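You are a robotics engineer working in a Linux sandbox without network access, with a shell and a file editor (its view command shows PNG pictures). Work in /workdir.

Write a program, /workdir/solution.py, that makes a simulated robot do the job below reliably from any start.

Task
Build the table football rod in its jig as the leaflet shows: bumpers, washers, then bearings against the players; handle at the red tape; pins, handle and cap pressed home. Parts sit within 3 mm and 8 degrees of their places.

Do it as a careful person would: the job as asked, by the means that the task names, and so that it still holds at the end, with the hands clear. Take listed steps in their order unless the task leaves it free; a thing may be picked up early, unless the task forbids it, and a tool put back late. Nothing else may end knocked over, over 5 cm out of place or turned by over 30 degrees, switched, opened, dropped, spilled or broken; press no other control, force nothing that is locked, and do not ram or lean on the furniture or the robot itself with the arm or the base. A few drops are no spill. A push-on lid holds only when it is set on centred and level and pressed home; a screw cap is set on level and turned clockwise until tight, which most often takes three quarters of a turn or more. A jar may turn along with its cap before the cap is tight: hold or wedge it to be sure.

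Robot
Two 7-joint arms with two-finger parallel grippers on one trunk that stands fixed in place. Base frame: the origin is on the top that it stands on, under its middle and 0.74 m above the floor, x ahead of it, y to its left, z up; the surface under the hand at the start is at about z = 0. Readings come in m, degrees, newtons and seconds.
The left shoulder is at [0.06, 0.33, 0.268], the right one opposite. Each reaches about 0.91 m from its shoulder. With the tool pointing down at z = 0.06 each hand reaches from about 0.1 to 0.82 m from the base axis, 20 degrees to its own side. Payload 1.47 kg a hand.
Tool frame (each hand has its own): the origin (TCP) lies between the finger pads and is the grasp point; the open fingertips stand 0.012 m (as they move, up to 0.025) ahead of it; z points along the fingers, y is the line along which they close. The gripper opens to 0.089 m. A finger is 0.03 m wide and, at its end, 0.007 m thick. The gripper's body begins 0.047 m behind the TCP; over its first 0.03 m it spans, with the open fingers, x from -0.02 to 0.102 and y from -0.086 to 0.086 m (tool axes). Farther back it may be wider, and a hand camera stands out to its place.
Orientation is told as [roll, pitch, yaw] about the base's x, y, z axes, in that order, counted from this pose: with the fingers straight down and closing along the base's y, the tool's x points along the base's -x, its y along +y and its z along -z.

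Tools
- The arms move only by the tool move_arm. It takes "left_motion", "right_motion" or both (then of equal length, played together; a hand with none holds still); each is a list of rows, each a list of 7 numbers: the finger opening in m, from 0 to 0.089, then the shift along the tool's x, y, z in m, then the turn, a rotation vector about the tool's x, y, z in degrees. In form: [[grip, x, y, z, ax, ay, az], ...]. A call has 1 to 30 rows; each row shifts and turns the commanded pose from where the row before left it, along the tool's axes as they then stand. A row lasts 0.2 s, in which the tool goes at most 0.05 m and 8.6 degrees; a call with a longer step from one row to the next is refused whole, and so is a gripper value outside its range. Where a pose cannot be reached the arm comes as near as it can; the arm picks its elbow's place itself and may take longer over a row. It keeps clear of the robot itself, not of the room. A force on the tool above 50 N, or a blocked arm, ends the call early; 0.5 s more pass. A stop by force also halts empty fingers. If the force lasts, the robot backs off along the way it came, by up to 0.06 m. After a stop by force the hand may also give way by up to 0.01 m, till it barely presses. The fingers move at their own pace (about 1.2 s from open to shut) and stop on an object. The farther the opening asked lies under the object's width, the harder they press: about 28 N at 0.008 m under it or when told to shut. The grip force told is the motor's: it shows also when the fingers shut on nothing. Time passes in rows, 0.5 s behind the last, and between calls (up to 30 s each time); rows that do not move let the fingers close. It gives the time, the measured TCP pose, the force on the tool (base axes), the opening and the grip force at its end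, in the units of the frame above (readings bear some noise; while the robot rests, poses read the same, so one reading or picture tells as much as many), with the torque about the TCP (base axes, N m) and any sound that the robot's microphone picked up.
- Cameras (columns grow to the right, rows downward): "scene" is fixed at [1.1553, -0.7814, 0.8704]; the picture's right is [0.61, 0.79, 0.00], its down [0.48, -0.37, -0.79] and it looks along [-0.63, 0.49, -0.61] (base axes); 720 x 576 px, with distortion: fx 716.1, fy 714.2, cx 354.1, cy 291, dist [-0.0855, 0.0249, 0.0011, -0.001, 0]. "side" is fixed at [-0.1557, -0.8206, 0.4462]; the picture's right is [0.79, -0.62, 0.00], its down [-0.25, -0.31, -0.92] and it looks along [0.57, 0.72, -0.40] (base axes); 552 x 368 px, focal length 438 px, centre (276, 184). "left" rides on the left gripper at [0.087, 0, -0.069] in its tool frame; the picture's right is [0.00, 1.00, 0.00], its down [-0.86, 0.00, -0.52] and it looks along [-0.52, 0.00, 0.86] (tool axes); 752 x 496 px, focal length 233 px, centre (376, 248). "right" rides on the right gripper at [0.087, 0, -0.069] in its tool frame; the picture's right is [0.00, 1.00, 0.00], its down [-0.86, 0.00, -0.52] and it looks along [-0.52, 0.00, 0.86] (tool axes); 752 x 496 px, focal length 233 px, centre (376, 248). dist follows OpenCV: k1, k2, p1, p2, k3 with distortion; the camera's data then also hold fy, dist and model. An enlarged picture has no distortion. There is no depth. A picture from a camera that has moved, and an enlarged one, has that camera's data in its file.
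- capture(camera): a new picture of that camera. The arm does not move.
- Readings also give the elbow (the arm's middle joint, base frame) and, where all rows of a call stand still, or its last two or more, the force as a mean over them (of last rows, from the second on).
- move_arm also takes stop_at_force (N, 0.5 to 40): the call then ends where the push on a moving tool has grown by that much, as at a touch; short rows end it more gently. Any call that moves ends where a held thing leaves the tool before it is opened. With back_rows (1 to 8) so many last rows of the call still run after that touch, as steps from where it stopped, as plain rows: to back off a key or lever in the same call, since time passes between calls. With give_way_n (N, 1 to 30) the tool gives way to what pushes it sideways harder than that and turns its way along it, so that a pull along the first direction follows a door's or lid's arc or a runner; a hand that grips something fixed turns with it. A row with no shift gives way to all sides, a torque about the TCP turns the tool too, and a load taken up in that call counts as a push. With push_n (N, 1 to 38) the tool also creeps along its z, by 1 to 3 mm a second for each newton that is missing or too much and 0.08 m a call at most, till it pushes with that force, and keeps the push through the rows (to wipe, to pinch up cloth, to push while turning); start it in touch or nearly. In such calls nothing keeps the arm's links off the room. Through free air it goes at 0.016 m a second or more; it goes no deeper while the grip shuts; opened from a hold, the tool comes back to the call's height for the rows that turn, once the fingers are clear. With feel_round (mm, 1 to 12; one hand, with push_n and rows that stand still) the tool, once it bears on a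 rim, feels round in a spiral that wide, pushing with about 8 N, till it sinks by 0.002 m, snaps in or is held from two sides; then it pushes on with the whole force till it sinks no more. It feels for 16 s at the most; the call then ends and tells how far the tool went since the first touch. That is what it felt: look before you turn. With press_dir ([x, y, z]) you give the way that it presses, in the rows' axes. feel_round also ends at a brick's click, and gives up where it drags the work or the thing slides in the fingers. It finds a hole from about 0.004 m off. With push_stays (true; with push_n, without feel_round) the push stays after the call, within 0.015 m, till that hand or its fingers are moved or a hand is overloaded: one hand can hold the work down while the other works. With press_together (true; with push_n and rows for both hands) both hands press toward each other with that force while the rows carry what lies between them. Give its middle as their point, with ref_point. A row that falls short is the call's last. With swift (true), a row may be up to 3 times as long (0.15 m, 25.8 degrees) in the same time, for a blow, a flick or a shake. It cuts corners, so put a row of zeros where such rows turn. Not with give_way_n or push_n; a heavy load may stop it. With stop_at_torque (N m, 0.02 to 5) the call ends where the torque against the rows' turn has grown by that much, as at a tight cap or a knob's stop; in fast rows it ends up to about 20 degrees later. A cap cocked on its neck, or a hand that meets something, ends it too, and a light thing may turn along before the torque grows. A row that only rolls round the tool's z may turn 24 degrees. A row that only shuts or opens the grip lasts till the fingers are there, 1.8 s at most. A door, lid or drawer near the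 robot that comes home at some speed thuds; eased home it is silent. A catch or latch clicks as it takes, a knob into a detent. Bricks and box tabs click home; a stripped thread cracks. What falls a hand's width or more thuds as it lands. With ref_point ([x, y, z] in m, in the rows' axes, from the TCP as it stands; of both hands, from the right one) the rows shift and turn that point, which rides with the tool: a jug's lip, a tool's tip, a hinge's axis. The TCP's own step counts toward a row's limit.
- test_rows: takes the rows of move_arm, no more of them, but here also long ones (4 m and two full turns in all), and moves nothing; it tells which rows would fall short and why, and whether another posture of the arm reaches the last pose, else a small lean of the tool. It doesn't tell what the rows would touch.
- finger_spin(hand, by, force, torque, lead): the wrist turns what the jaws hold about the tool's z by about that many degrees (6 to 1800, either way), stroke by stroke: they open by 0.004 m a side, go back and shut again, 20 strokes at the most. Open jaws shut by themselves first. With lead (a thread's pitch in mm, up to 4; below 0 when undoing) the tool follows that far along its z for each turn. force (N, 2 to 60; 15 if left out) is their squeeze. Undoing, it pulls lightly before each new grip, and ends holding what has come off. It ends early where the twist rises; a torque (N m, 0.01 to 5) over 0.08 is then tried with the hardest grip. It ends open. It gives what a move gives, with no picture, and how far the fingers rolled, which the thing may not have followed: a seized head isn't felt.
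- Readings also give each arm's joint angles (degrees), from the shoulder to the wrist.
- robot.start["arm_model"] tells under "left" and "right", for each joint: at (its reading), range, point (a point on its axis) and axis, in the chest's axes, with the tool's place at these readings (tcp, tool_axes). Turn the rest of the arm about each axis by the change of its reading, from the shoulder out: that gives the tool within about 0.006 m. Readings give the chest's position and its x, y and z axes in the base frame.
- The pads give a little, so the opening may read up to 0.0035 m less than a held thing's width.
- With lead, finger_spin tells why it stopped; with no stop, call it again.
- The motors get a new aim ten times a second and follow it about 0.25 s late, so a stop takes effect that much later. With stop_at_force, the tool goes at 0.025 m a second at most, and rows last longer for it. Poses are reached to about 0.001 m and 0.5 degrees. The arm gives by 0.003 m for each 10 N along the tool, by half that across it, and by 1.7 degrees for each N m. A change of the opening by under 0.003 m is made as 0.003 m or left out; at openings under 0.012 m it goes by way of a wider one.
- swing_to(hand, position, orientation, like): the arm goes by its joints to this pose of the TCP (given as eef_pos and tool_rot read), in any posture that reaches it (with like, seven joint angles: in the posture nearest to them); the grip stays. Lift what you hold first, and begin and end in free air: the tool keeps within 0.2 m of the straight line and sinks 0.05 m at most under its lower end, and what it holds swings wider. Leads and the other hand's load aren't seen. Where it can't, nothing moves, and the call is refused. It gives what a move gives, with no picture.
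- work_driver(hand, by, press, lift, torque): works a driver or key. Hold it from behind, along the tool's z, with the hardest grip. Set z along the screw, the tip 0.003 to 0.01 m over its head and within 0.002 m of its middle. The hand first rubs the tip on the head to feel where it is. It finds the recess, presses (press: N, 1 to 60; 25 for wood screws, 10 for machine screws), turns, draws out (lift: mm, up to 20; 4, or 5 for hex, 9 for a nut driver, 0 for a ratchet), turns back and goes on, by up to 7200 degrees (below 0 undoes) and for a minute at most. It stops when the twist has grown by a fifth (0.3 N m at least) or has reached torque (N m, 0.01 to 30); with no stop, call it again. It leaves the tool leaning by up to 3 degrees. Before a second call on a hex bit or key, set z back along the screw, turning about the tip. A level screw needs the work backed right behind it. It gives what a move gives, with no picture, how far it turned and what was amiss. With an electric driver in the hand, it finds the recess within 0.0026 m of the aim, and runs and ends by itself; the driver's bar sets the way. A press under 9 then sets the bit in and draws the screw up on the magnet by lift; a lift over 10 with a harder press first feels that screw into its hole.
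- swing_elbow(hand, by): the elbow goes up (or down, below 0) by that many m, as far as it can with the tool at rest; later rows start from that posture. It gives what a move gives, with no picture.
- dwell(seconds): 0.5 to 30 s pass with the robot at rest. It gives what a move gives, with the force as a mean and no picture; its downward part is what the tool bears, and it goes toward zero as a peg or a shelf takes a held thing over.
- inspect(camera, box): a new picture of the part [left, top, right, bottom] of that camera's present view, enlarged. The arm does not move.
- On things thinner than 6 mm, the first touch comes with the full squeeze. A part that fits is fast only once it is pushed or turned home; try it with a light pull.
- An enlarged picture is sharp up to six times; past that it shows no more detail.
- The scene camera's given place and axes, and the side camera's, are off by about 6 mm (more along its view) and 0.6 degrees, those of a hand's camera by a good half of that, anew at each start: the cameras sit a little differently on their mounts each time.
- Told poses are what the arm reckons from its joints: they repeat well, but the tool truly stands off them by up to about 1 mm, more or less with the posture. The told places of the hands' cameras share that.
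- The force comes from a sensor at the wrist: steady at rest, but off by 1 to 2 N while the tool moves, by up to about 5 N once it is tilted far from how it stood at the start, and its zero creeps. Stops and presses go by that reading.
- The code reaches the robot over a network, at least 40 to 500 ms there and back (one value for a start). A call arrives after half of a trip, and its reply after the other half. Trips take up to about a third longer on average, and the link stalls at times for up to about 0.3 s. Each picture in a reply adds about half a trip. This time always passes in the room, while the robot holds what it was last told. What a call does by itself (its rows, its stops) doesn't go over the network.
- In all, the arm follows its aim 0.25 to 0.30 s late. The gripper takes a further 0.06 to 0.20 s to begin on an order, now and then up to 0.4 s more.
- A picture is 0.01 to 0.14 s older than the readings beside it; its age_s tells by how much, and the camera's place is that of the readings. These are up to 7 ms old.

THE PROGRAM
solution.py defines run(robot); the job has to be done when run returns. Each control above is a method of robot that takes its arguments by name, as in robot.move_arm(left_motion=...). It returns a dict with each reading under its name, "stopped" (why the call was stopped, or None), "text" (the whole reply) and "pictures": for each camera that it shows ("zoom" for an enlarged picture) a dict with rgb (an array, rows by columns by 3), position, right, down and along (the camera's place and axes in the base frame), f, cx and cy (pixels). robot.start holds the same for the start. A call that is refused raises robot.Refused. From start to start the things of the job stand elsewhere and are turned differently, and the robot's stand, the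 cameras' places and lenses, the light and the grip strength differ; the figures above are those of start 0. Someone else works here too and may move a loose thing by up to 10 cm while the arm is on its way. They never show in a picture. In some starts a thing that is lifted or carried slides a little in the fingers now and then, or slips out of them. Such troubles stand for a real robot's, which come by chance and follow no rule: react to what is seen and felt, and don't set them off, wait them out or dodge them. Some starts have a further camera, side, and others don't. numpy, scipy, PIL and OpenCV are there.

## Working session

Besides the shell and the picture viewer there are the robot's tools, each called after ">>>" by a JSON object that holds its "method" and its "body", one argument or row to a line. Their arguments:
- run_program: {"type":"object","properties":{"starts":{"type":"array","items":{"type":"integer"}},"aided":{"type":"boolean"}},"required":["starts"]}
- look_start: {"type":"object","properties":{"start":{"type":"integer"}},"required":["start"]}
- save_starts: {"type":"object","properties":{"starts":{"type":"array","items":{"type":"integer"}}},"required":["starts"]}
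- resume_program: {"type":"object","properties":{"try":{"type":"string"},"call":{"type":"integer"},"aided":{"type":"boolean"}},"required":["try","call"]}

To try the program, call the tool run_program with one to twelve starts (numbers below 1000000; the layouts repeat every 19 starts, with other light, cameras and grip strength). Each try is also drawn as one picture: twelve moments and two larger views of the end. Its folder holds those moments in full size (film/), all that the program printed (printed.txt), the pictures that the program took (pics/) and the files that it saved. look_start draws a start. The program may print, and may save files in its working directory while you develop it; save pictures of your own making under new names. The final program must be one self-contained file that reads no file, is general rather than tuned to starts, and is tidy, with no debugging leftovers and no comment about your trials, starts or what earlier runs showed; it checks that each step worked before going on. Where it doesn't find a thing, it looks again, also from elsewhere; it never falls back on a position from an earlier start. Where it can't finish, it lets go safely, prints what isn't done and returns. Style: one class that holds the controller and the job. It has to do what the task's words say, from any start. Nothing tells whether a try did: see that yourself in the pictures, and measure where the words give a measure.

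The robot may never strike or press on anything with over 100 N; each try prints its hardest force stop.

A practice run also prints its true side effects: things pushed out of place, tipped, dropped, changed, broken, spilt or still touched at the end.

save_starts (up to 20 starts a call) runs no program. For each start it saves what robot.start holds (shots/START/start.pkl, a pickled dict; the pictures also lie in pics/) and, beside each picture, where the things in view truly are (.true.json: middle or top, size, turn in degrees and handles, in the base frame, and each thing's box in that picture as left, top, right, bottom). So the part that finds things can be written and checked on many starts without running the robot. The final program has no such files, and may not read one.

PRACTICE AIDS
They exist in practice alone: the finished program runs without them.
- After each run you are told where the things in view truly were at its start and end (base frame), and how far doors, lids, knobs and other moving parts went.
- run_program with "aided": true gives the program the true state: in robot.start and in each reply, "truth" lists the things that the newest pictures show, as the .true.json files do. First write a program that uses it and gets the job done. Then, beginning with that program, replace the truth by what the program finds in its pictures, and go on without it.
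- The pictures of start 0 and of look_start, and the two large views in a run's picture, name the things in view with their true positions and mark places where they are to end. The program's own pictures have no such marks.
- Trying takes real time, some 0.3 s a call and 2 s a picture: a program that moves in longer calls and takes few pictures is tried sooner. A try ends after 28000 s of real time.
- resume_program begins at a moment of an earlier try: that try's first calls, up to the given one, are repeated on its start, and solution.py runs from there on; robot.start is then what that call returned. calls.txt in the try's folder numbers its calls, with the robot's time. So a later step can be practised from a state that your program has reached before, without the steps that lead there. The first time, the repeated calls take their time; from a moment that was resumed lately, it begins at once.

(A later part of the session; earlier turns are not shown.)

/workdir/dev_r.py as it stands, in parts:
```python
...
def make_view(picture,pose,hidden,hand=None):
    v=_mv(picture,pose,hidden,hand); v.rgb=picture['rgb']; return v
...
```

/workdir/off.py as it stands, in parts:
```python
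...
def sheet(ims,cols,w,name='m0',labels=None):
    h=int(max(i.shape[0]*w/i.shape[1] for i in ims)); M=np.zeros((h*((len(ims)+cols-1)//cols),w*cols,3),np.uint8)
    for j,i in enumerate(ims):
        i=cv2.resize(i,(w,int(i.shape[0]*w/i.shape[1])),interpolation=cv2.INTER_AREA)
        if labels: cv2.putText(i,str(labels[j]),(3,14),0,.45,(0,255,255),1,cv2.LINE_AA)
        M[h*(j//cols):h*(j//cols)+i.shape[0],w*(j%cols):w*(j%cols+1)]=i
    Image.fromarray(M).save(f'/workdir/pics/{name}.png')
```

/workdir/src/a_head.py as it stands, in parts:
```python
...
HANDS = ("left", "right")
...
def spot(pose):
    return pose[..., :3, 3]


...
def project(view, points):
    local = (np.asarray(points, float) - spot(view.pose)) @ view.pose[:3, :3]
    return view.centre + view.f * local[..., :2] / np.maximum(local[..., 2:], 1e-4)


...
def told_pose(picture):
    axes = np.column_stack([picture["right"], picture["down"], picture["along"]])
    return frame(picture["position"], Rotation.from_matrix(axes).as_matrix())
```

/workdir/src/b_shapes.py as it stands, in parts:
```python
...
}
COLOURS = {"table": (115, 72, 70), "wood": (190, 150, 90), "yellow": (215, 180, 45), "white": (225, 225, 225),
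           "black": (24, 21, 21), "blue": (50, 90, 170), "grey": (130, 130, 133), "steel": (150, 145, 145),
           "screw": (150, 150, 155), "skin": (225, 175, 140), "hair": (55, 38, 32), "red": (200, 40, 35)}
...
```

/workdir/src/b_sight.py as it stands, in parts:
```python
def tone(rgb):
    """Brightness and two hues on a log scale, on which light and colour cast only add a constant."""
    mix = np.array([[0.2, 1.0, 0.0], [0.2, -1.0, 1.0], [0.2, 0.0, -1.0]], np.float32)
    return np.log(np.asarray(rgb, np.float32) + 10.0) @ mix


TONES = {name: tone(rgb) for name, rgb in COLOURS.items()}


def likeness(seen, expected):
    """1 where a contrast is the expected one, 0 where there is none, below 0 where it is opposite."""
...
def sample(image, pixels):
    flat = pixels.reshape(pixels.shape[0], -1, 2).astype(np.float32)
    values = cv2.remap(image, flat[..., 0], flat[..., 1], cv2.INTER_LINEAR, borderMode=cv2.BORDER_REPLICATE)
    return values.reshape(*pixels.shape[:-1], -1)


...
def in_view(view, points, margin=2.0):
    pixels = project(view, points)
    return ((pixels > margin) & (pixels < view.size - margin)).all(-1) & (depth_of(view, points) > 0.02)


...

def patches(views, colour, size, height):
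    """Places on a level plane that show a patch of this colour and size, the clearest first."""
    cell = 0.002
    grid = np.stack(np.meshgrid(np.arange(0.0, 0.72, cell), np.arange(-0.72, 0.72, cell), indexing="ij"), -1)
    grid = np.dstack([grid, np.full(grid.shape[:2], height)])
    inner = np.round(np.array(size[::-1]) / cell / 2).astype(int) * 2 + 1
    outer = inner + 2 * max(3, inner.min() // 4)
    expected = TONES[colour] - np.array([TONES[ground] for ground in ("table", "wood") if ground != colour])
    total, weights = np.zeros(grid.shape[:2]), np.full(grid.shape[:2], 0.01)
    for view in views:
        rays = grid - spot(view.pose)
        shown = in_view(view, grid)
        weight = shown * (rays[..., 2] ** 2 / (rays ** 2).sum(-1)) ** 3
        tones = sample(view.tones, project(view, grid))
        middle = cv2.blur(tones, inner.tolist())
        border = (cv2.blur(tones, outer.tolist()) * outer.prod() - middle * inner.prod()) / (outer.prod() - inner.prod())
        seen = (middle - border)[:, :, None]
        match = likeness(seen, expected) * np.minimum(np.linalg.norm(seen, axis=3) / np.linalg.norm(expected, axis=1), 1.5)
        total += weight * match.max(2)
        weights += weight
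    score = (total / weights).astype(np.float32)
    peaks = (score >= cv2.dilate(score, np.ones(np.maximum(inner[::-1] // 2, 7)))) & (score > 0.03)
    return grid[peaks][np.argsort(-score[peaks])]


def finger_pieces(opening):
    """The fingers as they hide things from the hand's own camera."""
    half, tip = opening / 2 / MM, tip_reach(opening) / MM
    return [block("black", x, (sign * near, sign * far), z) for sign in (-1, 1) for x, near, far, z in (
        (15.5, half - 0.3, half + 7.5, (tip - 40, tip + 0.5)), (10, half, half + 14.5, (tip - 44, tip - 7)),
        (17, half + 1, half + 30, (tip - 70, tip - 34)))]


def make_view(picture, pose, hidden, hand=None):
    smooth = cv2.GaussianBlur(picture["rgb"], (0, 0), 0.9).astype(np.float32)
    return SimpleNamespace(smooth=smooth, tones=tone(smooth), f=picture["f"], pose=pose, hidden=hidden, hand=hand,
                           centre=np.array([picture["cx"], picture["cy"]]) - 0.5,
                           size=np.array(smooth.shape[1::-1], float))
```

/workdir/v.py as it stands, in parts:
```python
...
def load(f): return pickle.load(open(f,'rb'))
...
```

>>> {"method": "run_program", "body": {
  "starts": [1,6,16,105,106,111],
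  "aided": true
}}

```text
start 1: the program ran to its end; ended at 75 s after 44 calls; force stops 0; side effects: none; picture: runs/019_start1/film.png
truly, at the start (base frame, m): football player middle [0.438, 0.199, 0.013], turned -93.0 degrees; player chest middle [0.303, 0.251, 0.007], turned 52.0 degrees; football player middle [0.43, 0.268, 0.013], turned -97.0 degrees; player chest middle [0.119, -0.03, 0.007], turned -13.0 degrees; football player middle [0.413, 0.335, 0.013], turned 90.0 degrees; player chest middle [0.449, -0.074, 0.007], turned -114.0 degrees; player rod middle [0.188, -0.07, 0.022], turned 90.0 degrees; rod bumper middle [0.405, -0.27, 0.019], turned 90.0 degrees; rod bumper middle [0.473, -0.27, 0.019], turned 90.0 degrees; rod washer middle [0.405, -0.318, 0.021], turned 90.0 degrees; rod washer middle [0.473, -0.318, 0.021], turned 90.0 degrees; rod bearing middle [0.405, -0.366, 0.025], turned -126.0 degrees; rod bearing middle [0.473, -0.366, 0.025], turned -126.0 degrees; end cap middle [0.473, -0.439, 0.017], turned -90.0 degrees; push pin middle [0.402, -0.01, 0.004], turned 129.0 degrees; push pin middle [0.222, -0.249, 0.004], turned -77.0 degrees
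truly, at the end (base frame, m): football player middle [0.438, 0.199, 0.013], turned -93.0 degrees; player chest middle [0.303, 0.251, 0.007], turned 52.0 degrees; football player middle [0.43, 0.268, 0.013], turned -97.0 degrees; player chest middle [0.119, -0.03, 0.007], turned -13.0 degrees; football player middle [0.413, 0.335, 0.013], turned 90.0 degrees; player chest middle [0.449, -0.074, 0.007], turned -114.0 degrees; player rod middle [0.188, -0.07, 0.022], turned 90.0 degrees; rod bumper middle [0.405, -0.27, 0.019], turned 90.0 degrees; rod bumper middle [0.473, -0.27, 0.019], turned 90.0 degrees; rod washer middle [0.405, -0.318, 0.021], turned 90.0 degrees; rod washer middle [0.473, -0.318, 0.021], turned 90.0 degrees; rod bearing middle [0.405, -0.366, 0.025], turned -126.0 degrees; rod bearing middle [0.473, -0.366, 0.025], turned -126.0 degrees; end cap middle [0.473, -0.439, 0.017], turned -90.0 degrees; push pin middle [0.402, -0.01, 0.004], turned 129.0 degrees; push pin middle [0.222, -0.249, 0.004], turned -77.0 degrees

start 6: the program ran to its end; ended at 53 s after 45 calls; force stops 0; side effects: none; picture: runs/019_start6/film.png
truly, at the start (base frame, m): football player middle [0.454, 0.263, 0.013], turned -86.0 degrees; player chest middle [0.252, 0.312, 0.007], turned 95.0 degrees; football player middle [0.43, 0.324, 0.013], turned -89.0 degrees; player chest middle [0.295, 0.222, 0.007], turned 18.0 degrees; football player middle [0.306, 0.421, 0.013], turned -85.0 degrees; player chest middle [0.439, 0.184, 0.007], turned -92.0 degrees; player rod middle [0.188, -0.02, 0.022], turned 90.0 degrees; rod bumper middle [0.405, -0.22, 0.019], turned 90.0 degrees; rod bumper middle [0.473, -0.22, 0.019], turned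 90.0 degrees; rod washer middle [0.405, -0.268, 0.021], turned 90.0 degrees; rod washer middle [0.473, -0.268, 0.021], turned 90.0 degrees; rod bearing middle [0.405, -0.316, 0.025], turned -126.0 degrees; rod bearing middle [0.473, -0.316, 0.025], turned -126.0 degrees; end cap middle [0.473, -0.389, 0.017], turned -90.0 degrees; push pin middle [0.387, -0.101, 0.004], turned 69.0 degrees; push pin middle [0.29, -0.337, 0.004], turned -90.0 degrees
truly, at the end (base frame, m): football player middle [0.454, 0.263, 0.013], turned -86.0 degrees; player chest middle [0.252, 0.312, 0.007], turned 95.0 degrees; football player middle [0.43, 0.324, 0.013], turned -89.0 degrees; player chest middle [0.295, 0.222, 0.007], turned 18.0 degrees; football player middle [0.306, 0.421, 0.013], turned -85.0 degrees; player chest middle [0.439, 0.184, 0.007], turned -92.0 degrees; player rod middle [0.188, -0.02, 0.022], turned 90.0 degrees; rod bumper middle [0.405, -0.22, 0.019], turned 90.0 degrees; rod bumper middle [0.473, -0.22, 0.019], turned 90.0 degrees; rod washer middle [0.405, -0.268, 0.021], turned 90.0 degrees; rod washer middle [0.473, -0.268, 0.021], turned 90.0 degrees; rod bearing middle [0.405, -0.316, 0.025], turned -126.0 degrees; rod bearing middle [0.473, -0.316, 0.025], turned -126.0 degrees; end cap middle [0.473, -0.389, 0.017], turned -90.0 degrees; push pin middle [0.387, -0.101, 0.004], turned 69.0 degrees; push pin middle [0.29, -0.337, 0.004], turned -90.0 degrees

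start 16: the program ran to its end; ended at 64 s after 45 calls; force stops 0; side effects: none; picture: runs/019_start16/film.png
truly, at the start (base frame, m): football player middle [0.412, 0.203, 0.013], turned 90.0 degrees; player chest middle [0.295, 0.187, 0.007], turned -29.0 degrees; football player middle [0.401, 0.28, 0.013], turned -97.0 degrees; player chest middle [0.414, -0.025, 0.007], turned 17.0 degrees; football player middle [0.406, 0.356, 0.013], turned -94.0 degrees; player chest middle [0.528, 0.197, 0.007], turned -154.0 degrees; player rod middle [0.188, -0.07, 0.022], turned 90.0 degrees; rod bumper middle [0.405, -0.27, 0.019], turned 90.0 degrees; rod bumper middle [0.473, -0.27, 0.019], turned 90.0 degrees; rod washer middle [0.405, -0.318, 0.021], turned 90.0 degrees; rod washer middle [0.473, -0.318, 0.021], turned 90.0 degrees; rod bearing middle [0.405, -0.366, 0.025], turned -126.0 degrees; rod bearing middle [0.473, -0.366, 0.025], turned -126.0 degrees; end cap middle [0.473, -0.439, 0.017], turned -90.0 degrees; push pin middle [0.383, -0.109, 0.004], turned 88.0 degrees; push pin middle [0.418, 0.039, 0.004], turned 138.0 degrees
truly, at the end (base frame, m): football player middle [0.412, 0.203, 0.013], turned 90.0 degrees; player chest middle [0.295, 0.187, 0.007], turned -29.0 degrees; football player middle [0.401, 0.28, 0.013], turned -97.0 degrees; player chest middle [0.414, -0.025, 0.007], turned 17.0 degrees; football player middle [0.406, 0.356, 0.013], turned -94.0 degrees; player chest middle [0.528, 0.197, 0.007], turned -154.0 degrees; player rod middle [0.188, -0.07, 0.022], turned 90.0 degrees; rod bumper middle [0.405, -0.27, 0.019], turned 90.0 degrees; rod bumper middle [0.473, -0.27, 0.019], turned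 90.0 degrees; rod washer middle [0.405, -0.318, 0.021], turned 90.0 degrees; rod washer middle [0.473, -0.318, 0.021], turned 90.0 degrees; rod bearing middle [0.405, -0.366, 0.025], turned -126.0 degrees; rod bearing middle [0.473, -0.366, 0.025], turned -126.0 degrees; end cap middle [0.473, -0.439, 0.017], turned -90.0 degrees; push pin middle [0.383, -0.109, 0.004], turned 88.0 degrees; push pin middle [0.418, 0.039, 0.004], turned 138.0 degrees

start 105: the program ran to its end; ended at 61 s after 45 calls; force stops 0; side effects: none; picture: runs/019_start105/film.png
truly, at the start (base frame, m): football player middle [0.416, 0.122, 0.013], turned -87.0 degrees; player chest middle [0.58, 0.147, 0.007], turned -87.0 degrees; football player middle [0.43, 0.225, 0.013], turned -88.0 degrees; player chest middle [0.266, 0.162, 0.007], turned -13.0 degrees; football player middle [0.332, 0.311, 0.013], turned -77.0 degrees; player chest middle [0.425, 0.0, 0.007], turned 19.0 degrees; player rod middle [0.188, -0.12, 0.022], turned 90.0 degrees; rod bumper middle [0.405, -0.32, 0.019], turned 90.0 degrees; rod bumper middle [0.473, -0.32, 0.019], turned 90.0 degrees; rod washer middle [0.405, -0.368, 0.021], turned 90.0 degrees; rod washer middle [0.473, -0.368, 0.021], turned 90.0 degrees; rod bearing middle [0.405, -0.416, 0.025], turned -126.0 degrees; rod bearing middle [0.473, -0.416, 0.025], turned -126.0 degrees; end cap middle [0.473, -0.489, 0.017], turned -90.0 degrees; push pin middle [0.222, -0.015, 0.004], turned 60.0 degrees; push pin middle [0.258, -0.35, 0.004], turned -26.0 degrees
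truly, at the end (base frame, m): football player middle [0.416, 0.122, 0.013], turned -87.0 degrees; player chest middle [0.58, 0.147, 0.007], turned -87.0 degrees; football player middle [0.43, 0.225, 0.013], turned -88.0 degrees; player chest middle [0.266, 0.162, 0.007], turned -13.0 degrees; football player middle [0.332, 0.311, 0.013], turned -77.0 degrees; player chest middle [0.425, 0.0, 0.007], turned 19.0 degrees; player rod middle [0.188, -0.12, 0.022], turned 90.0 degrees; rod bumper middle [0.405, -0.32, 0.019], turned 90.0 degrees; rod bumper middle [0.473, -0.32, 0.019], turned 90.0 degrees; rod washer middle [0.405, -0.368, 0.021], turned 90.0 degrees; rod washer middle [0.473, -0.368, 0.021], turned 90.0 degrees; rod bearing middle [0.405, -0.416, 0.025], turned -126.0 degrees; rod bearing middle [0.473, -0.416, 0.025], turned -126.0 degrees; end cap middle [0.473, -0.489, 0.017], turned -90.0 degrees; push pin middle [0.222, -0.015, 0.004], turned 60.0 degrees; push pin middle [0.258, -0.35, 0.004], turned -26.0 degrees

start 106: the program ran to its end; ended at 66 s after 44 calls; force stops 0; side effects: none; picture: runs/019_start106/film.png
truly, at the start (base frame, m): football player middle [0.422, 0.166, 0.014], turned -74.0 degrees; player chest middle [0.546, 0.22, 0.007], turned -90.0 degrees; football player middle [0.259, 0.271, 0.013], turned 29.0 degrees; player chest middle [0.455, 0.08, 0.007], turned 128.0 degrees; football player middle [0.443, 0.28, 0.013], turned -86.0 degrees; player chest middle [0.456, -0.097, 0.007], turned -18.0 degrees; player rod middle [0.188, -0.07, 0.022], turned 90.0 degrees; rod bumper middle [0.405, -0.27, 0.019], turned 90.0 degrees; rod bumper middle [0.473, -0.27, 0.019], turned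 90.0 degrees; rod washer middle [0.405, -0.318, 0.021], turned 90.0 degrees; rod washer middle [0.473, -0.318, 0.021], turned 90.0 degrees; rod bearing middle [0.405, -0.366, 0.025], turned -126.0 degrees; rod bearing middle [0.473, -0.366, 0.025], turned -126.0 degrees; end cap middle [0.473, -0.439, 0.017], turned -90.0 degrees; push pin middle [0.224, -0.177, 0.004], turned -62.0 degrees; push pin middle [0.231, 0.152, 0.004], turned 22.0 degrees
truly, at the end (base frame, m): football player middle [0.422, 0.166, 0.014], turned -74.0 degrees; player chest middle [0.546, 0.22, 0.007], turned -90.0 degrees; football player middle [0.259, 0.271, 0.013], turned 29.0 degrees; player chest middle [0.455, 0.08, 0.007], turned 128.0 degrees; football player middle [0.443, 0.28, 0.013], turned -86.0 degrees; player chest middle [0.456, -0.097, 0.007], turned -18.0 degrees; player rod middle [0.188, -0.07, 0.022], turned 90.0 degrees; rod bumper middle [0.405, -0.27, 0.019], turned 90.0 degrees; rod bumper middle [0.473, -0.27, 0.019], turned 90.0 degrees; rod washer middle [0.405, -0.318, 0.021], turned 90.0 degrees; rod washer middle [0.473, -0.318, 0.021], turned 90.0 degrees; rod bearing middle [0.405, -0.366, 0.025], turned -126.0 degrees; rod bearing middle [0.473, -0.366, 0.025], turned -126.0 degrees; end cap middle [0.473, -0.439, 0.017], turned -90.0 degrees; push pin middle [0.224, -0.177, 0.004], turned -62.0 degrees; push pin middle [0.231, 0.152, 0.004], turned 22.0 degrees

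start 111: the program ran to its end; ended at 57 s after 45 calls; force stops 0; side effects: none; picture: runs/019_start111/film.png
truly, at the start (base frame, m): football player middle [0.412, 0.203, 0.013], turned 90.0 degrees; player chest middle [0.295, 0.187, 0.007], turned -29.0 degrees; football player middle [0.401, 0.28, 0.013], turned -97.0 degrees; player chest middle [0.414, -0.025, 0.007], turned 17.0 degrees; football player middle [0.406, 0.356, 0.013], turned -94.0 degrees; player chest middle [0.528, 0.197, 0.007], turned -154.0 degrees; player rod middle [0.188, -0.07, 0.022], turned 90.0 degrees; rod bumper middle [0.405, -0.27, 0.019], turned 90.0 degrees; rod bumper middle [0.473, -0.27, 0.019], turned 90.0 degrees; rod washer middle [0.405, -0.318, 0.021], turned 90.0 degrees; rod washer middle [0.473, -0.318, 0.021], turned 90.0 degrees; rod bearing middle [0.405, -0.366, 0.025], turned -126.0 degrees; rod bearing middle [0.473, -0.366, 0.025], turned -126.0 degrees; end cap middle [0.473, -0.439, 0.017], turned -90.0 degrees; push pin middle [0.383, -0.109, 0.004], turned 88.0 degrees; push pin middle [0.418, 0.039, 0.004], turned 138.0 degrees
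truly, at the end (base frame, m): football player middle [0.412, 0.203, 0.013], turned 90.0 degrees; player chest middle [0.295, 0.187, 0.007], turned -29.0 degrees; football player middle [0.401, 0.28, 0.013], turned -97.0 degrees; player chest middle [0.414, -0.025, 0.007], turned 17.0 degrees; football player middle [0.406, 0.356, 0.013], turned -94.0 degrees; player chest middle [0.528, 0.197, 0.007], turned -154.0 degrees; player rod middle [0.188, -0.07, 0.022], turned 90.0 degrees; rod bumper middle [0.405, -0.27, 0.019], turned 90.0 degrees; rod bumper middle [0.473, -0.27, 0.019], turned 90.0 degrees; rod washer middle [0.405, -0.318, 0.021], turned 90.0 degrees; rod washer middle [0.473, -0.318, 0.021], turned 90.0 degrees; rod bearing middle [0.405, -0.366, 0.025], turned -126.0 degrees; rod bearing middle [0.473, -0.366, 0.025], turned -126.0 degrees; end cap middle [0.473, -0.439, 0.017], turned -90.0 degrees; push pin middle [0.383, -0.109, 0.004], turned 88.0 degrees; push pin middle [0.418, 0.039, 0.004], turned 138.0 degrees
```

```bash
cd /workdir && cat >> off.py <<'E'
def unslim(d):
    v=make_view(dict(rgb=d['rgb'],f=d['f'],cx=d['centre'][0]+.5,cy=d['centre'][1]+.5),d['pose'],[(d['tool'],p) for p in finger_pieces(d['width'])],d['hand']); return v
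def data(s):
    D=pickle.load(open(glob.glob(f'/workdir/runs/01[09]_start{s}/data.pkl')[0],'rb'))
    if 'tiles' in D:
        c=[t for t in D['truth'] if t['name']=='player rod'][0]['centre'][1]
        return [make_view(p,told_pose(p),[],h) for i,(h,p) in enumerate(D['tiles']) if i%3!=1],[make_view(p,told_pose(p),[],h) for h,p in D['cal']],c
    return [unslim(d) for d in D['survey']],[unslim(d) for d in D['cal']],D['c']
SETS=(1,6,16,105,106,111,20,14,4,37)
E
cat > t8.py <<'E'
exec(open('/workdir/off.py').read())
ims=[]
for s in SETS:
    vs,cal,c=data(s)
    ims+=[np.clip(vs[i].smooth,0,255).astype(np.uint8) for i in (1,2)]
sheet(ims,4,480,labels=[s for s in SETS for _ in (0,1)])
E
python3 t8.py
```

```text
(no output)
```

View /workdir/pics/m0.png

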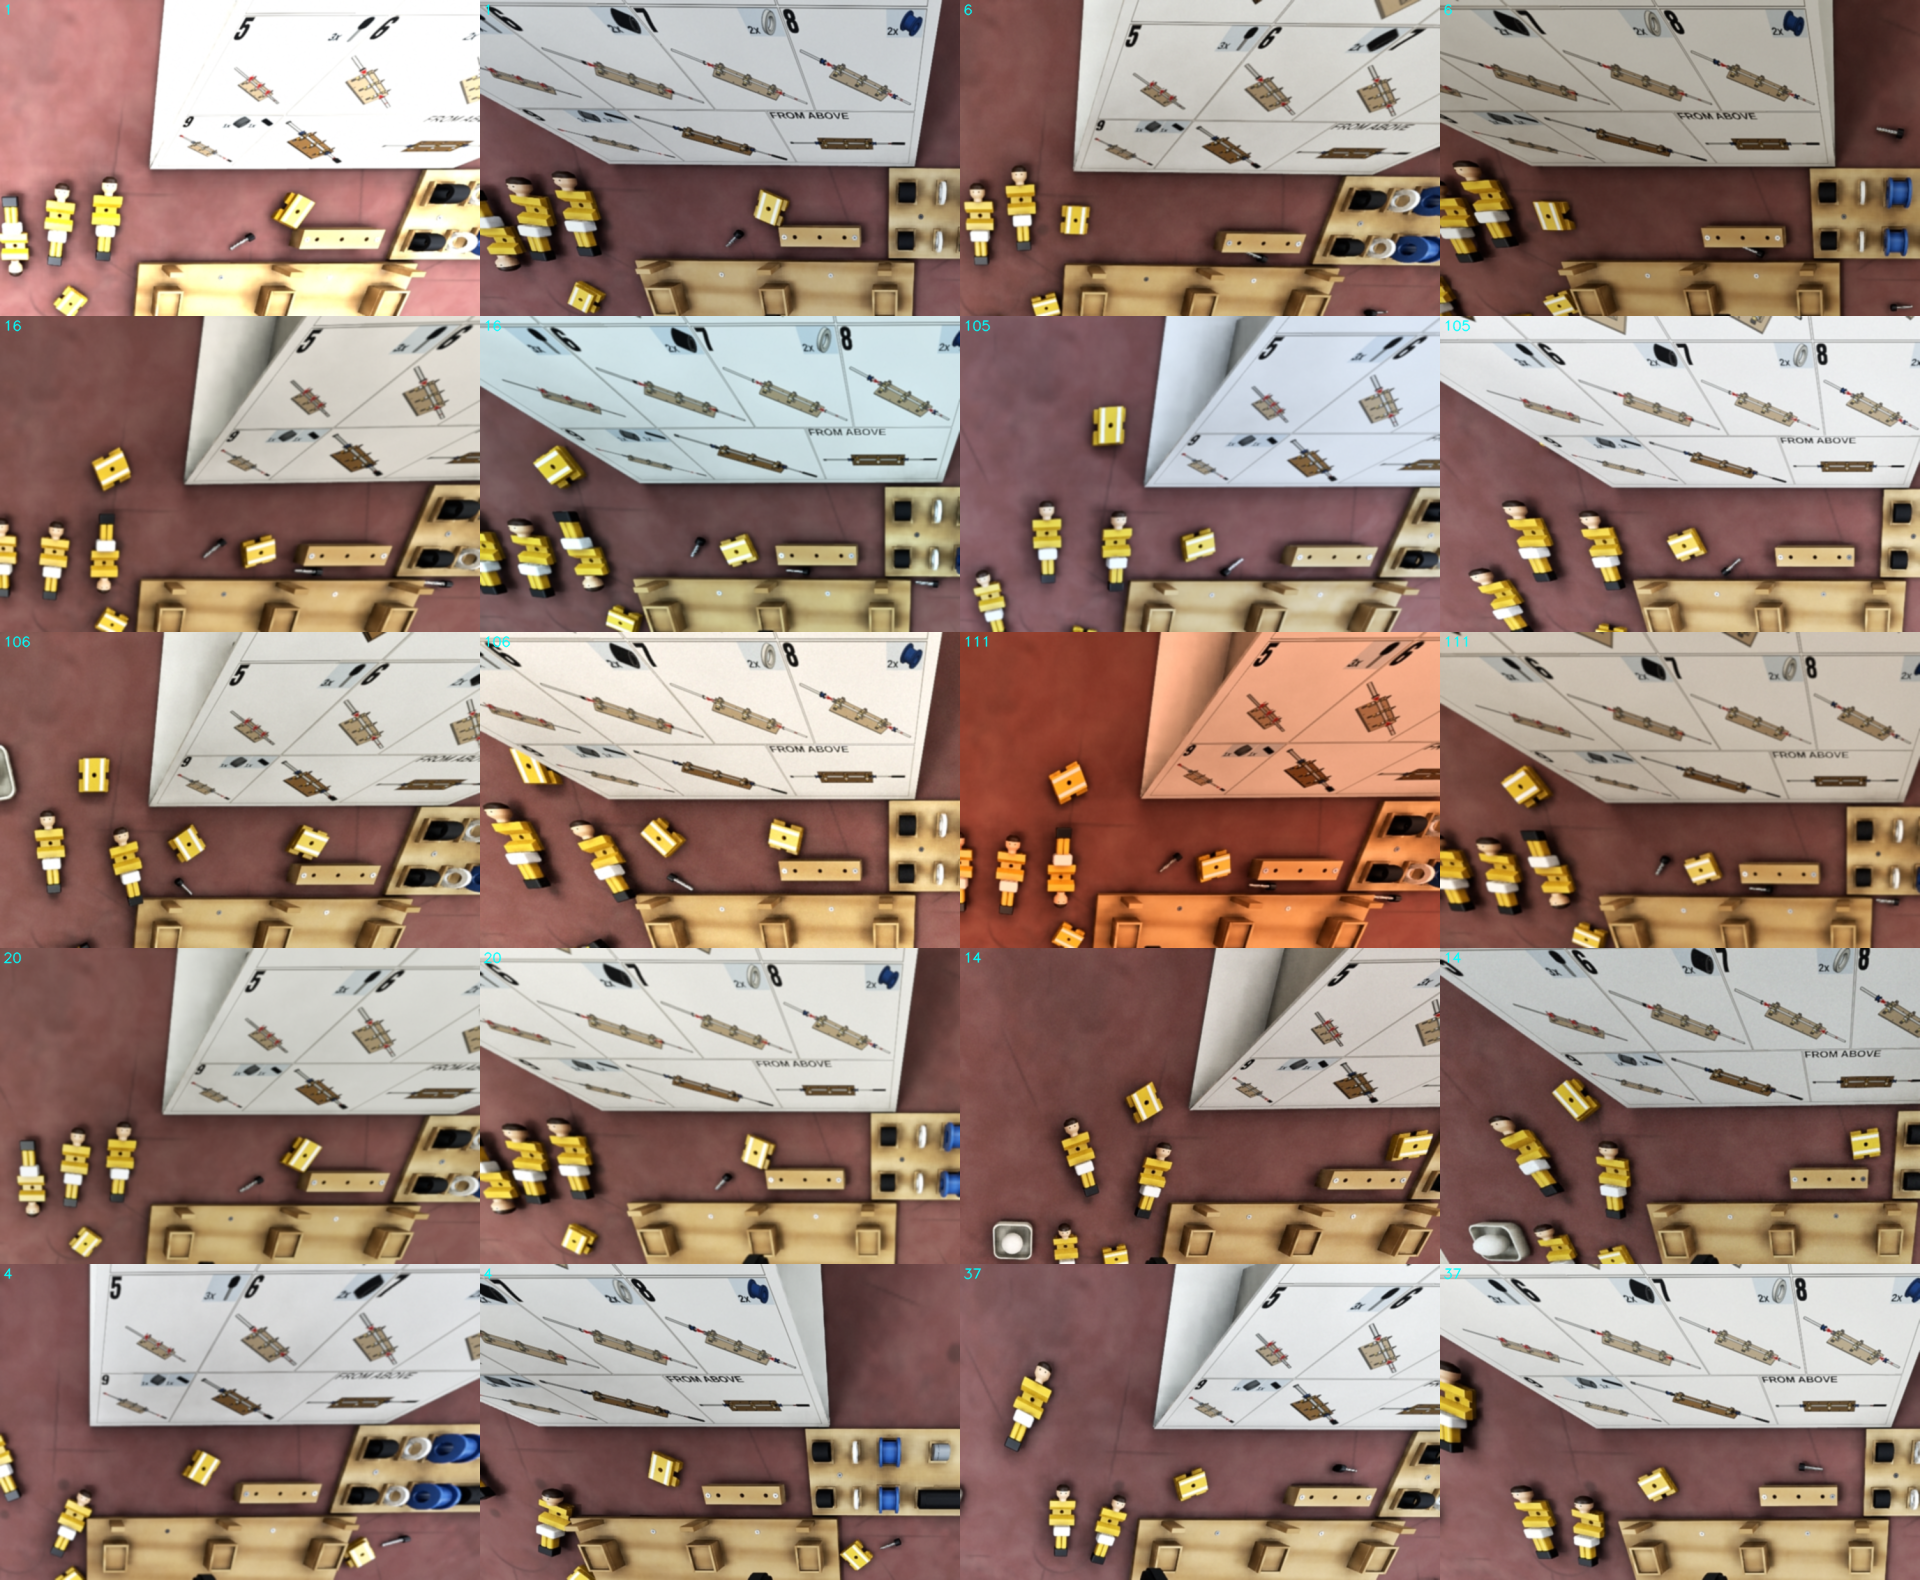

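```bash
cd /workdir && cat > t8.py <<'E'
exec(open('/workdir/off.py').read())
def med(v,P):
    ok=in_view(v,P)
    return np.median(sample(v.smooth,project(v,P[ok])[None])[0],0).round().astype(int) if ok.sum()>20 else None
for s in (1,6,16,111,20):
    vs,cal,c=data(s)
    G=lambda x0,x1,y0,y1,z: np.stack(np.meshgrid(np.arange(x0,x1,.003),np.arange(y0,y1,.003),[z]),-1).reshape(-1,3)
    T=np.concatenate([G(.2,.5,c+.23,c+.5,0),G(.21,.36,c-.45,c-.23,0),G(.43,.51,c-.1,c+.2,0),G(.2,.23,c-.2,c+.2,0)]); W=G(.24,.36,c-.14,c+.14,.012)
    for h in HANDS:
        print(s,h,' '.join('%s/%s'%(','.join(map(str,med(v,T))) if med(v,T) is not None else '-',','.join(map(str,med(v,W))) if med(v,W) is not None else '-') for v in (vs+cal) if v.hand==h)[:200])
E
python3 t8.py
```

```text
1 left 234,165,154/- 188,129,123/255,255,195 185,127,121/- 192,131,127/255,255,187 125,83,82/255,214,143 148,101,99/255,226,151 159,109,108/255,215,145 151,102,101/255,237,160 140,94,93/240,196,131 137,92,90
1 right 102,70,68/180,156,113 130,88,91/191,168,123 105,72,72/176,152,109 117,80,82/185,162,118 83,57,59/173,150,109 102,71,73/188,163,119 96,66,69/147,122,85 91,62,64/180,158,115 107,75,78/197,173,127 106,73
6 left 136,90,82/- 112,72,66/191,157,103 115,75,68/172,136,87 104,65,61/172,137,88 69,42,39/159,124,77 81,51,48/162,126,80 81,51,48/145,112,70 82,52,48/162,127,80 79,49,46/148,115,72 80,49,46/175,138,87
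6 right 88,54,46/159,126,79 108,67,61/149,117,72 87,53,46/148,117,72 98,60,54/160,127,79 67,41,37/155,123,77 83,52,46/170,136,86 87,55,50/136,104,63 76,46,41/160,129,81 81,50,45/151,122,76 79,49,44/165,134,84
16 left 121,80,72/- 113,74,67/205,169,112 109,72,65/- 105,69,63/189,153,100 69,44,41/158,124,78 71,46,43/148,115,72 85,55,52/153,120,75 76,49,44/149,117,73 78,50,47/142,112,71 69,44,41/157,123,78
16 right 100,73,71/185,168,118 110,80,81/168,153,107 93,68,67/165,150,104 110,81,81/180,164,115 85,63,65/186,170,119 85,64,65/169,154,108 88,66,68/147,132,90 86,64,65/177,162,114 95,71,73/181,166,117 82,61,62/
111 left 156,70,49/- 130,56,40/232,134,70 137,61,43/- 132,58,41/231,131,67 103,43,30/217,119,59 105,45,32/204,111,54 117,51,37/209,114,56 104,44,31/212,116,57 113,48,35/199,108,54 98,41,28/214,117,57
111 right 105,63,52/189,145,88 127,76,67/191,148,91 108,65,55/186,141,85 127,76,67/201,155,94 92,55,48/198,152,93 101,61,54/197,152,94 104,64,56/170,127,75 111,68,60/208,161,99 108,66,58/199,156,98 96,58,51/201
20 left 132,90,78/- 117,80,71/190,163,108 133,91,81/175,143,89 116,78,71/178,149,98 80,52,49/185,156,102 95,64,60/173,142,90 99,66,61/165,134,84 96,64,60/157,127,80 99,66,61/183,150,96 102,69,64/181,150,97
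20 right 124,84,75/206,176,119 138,91,85/206,179,122 131,88,80/203,171,114 120,79,74/193,164,109 96,65,61/187,159,105 122,84,78/204,176,120 130,88,83/186,152,98 117,79,74/196,169,113 123,82,76/211,182,123 116,
```

```bash
cd /workdir && python3 - <<'E'
s=open('src/b_shapes.py').read()
s=s.replace('"table": (115, 72, 70), "wood": (190, 150, 90)','"table": (112, 74, 68), "wood": (187, 152, 95)')
open('src/b_shapes.py','w').write(s)
s=open('src/b_sight.py').read()
a=s.index('def patches('); b=s.index('def finger_pieces(')
s=s[:a]+'''def level_grid(height):
    """Points of a level plane over all that the arms reach."""
    grid = np.stack(np.meshgrid(np.arange(0.0, 0.72, CELL), np.arange(-0.72, 0.72, CELL), indexing="ij"), -1)
    return np.dstack([grid, np.full(grid.shape[:2], height)])


def colour_names(view):
    """Which of the main colours each pixel of a wide view has, judged beside the table's."""
    points = level_grid(0.0)[30:250:3, 90:-90:3].reshape(-1, 3)
    shown = np.append(project(view, points[in_view(view, points)]), [view.centre], 0)
    seen = sample(view.smooth, shown[None])[0]
    darker = seen[np.argsort(seen.sum(1))[len(seen) // 10:len(seen) * 6 // 10 + 1]]
    gain = np.median(darker, 0) * 1.06 / COLOURS["table"]
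    palette = tone(np.minimum(gain * [COLOURS[name] for name in MAIN_COLOURS], 255.0))
    return np.argmin([((view.tones - entry) ** 2).sum(2) for entry in palette], 0)


def mosaic(views, colour, height):
    """How surely each point of a level plane shows a colour."""
    grid = level_grid(height)
    total, weights = np.zeros(grid.shape[:2]), np.full(grid.shape[:2], 0.002)
    for view in views:
        if view.names is None:
            view.names = colour_names(view)
        rays = grid - spot(view.pose)
        weight = in_view(view, grid) * (rays[..., 2] ** 2 / (rays ** 2).sum(-1)) ** 3
        total += weight * sample(np.float32(view.names == MAIN_COLOURS.index(colour)), project(view, grid))[..., 0]
        weights += weight
    return total / weights


def table_top(views):
    """Which points of the level grid lie over the table."""
    shown = cv2.morphologyEx(np.uint8(mosaic(views, "table", 0.0) > 0.5), cv2.MORPH_OPEN, np.ones((9, 9)))
    _, labels, stats, _ = cv2.connectedComponentsWithStats(shown)
    large = np.flatnonzero(stats[:, cv2.CC_STAT_AREA] * CELL ** 2 > 0.02)[1:]
    return cv2.fillConvexPoly(np.zeros_like(shown), cv2.convexHull(cv2.findNonZero(np.uint8(np.isin(labels, large)))), 1) > 0


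def patches(views, colour, size, height, area):
    """Places on a level plane that show a patch of this colour and size, the clearest first."""
    inner = np.round(np.array(size[::-1]) / CELL / 2).astype(int) * 2 + 1
    outer = inner + 2 * max(3, inner.min() // 4)
    shown = mosaic(views, colour, height) * area
    middle = cv2.blur(shown, inner.tolist())
    border = (cv2.blur(shown, outer.tolist()) * outer.prod() - middle * inner.prod()) / (outer.prod() - inner.prod())
    score = cv2.GaussianBlur(middle - border * (1.0 if min(size) < 0.04 else 0.5), (0, 0), 0.7)
    peaks = (score >= cv2.dilate(score, np.ones(np.maximum(inner[::-1], 7)))) & (score > 0.05)
    return sorted(zip(score[peaks], level_grid(height)[peaks]), key=lambda peak: -peak[0])


'''+s[b:]
s=s.replace('hidden=hidden, hand=hand,','hidden=hidden,\n                           hand=hand, names=None,')
s=s.replace('''TONES = {name: tone(rgb) for name, rgb in COLOURS.items()}
''','''TONES = {name: tone(rgb) for name, rgb in COLOURS.items()}
MAIN_COLOURS = ["table", "wood", "yellow", "white", "black", "blue", "grey", "red"]
CELL = 0.002
''')
open('src/b_sight.py','w').write(s)
E
cat > t8.py <<'E'
exec(open('/workdir/off.py').read())
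ims=[]
for s in (1,16,111,6,14,4):
    vs,cal,c=data(s); t=time.time()
    M=np.stack([mosaic(vs,n,.01) for n in MAIN_COLOURS],-1); T=table_top(vs)
    im=(M@np.array([COLOURS[n] for n in MAIN_COLOURS])*(.5+.5*T[...,None])).astype(np.uint8)[::-1,::-1]
    ims.append(np.ascontiguousarray(im)); print(time.time()-t)
sheet(ims,2,900,labels=(1,16,111,6,14,4))
E
python3 t8.py
```

```text
3.4552860260009766
3.775425672531128
3.930654764175415
3.4771692752838135
3.299644947052002
3.2935049533843994
```

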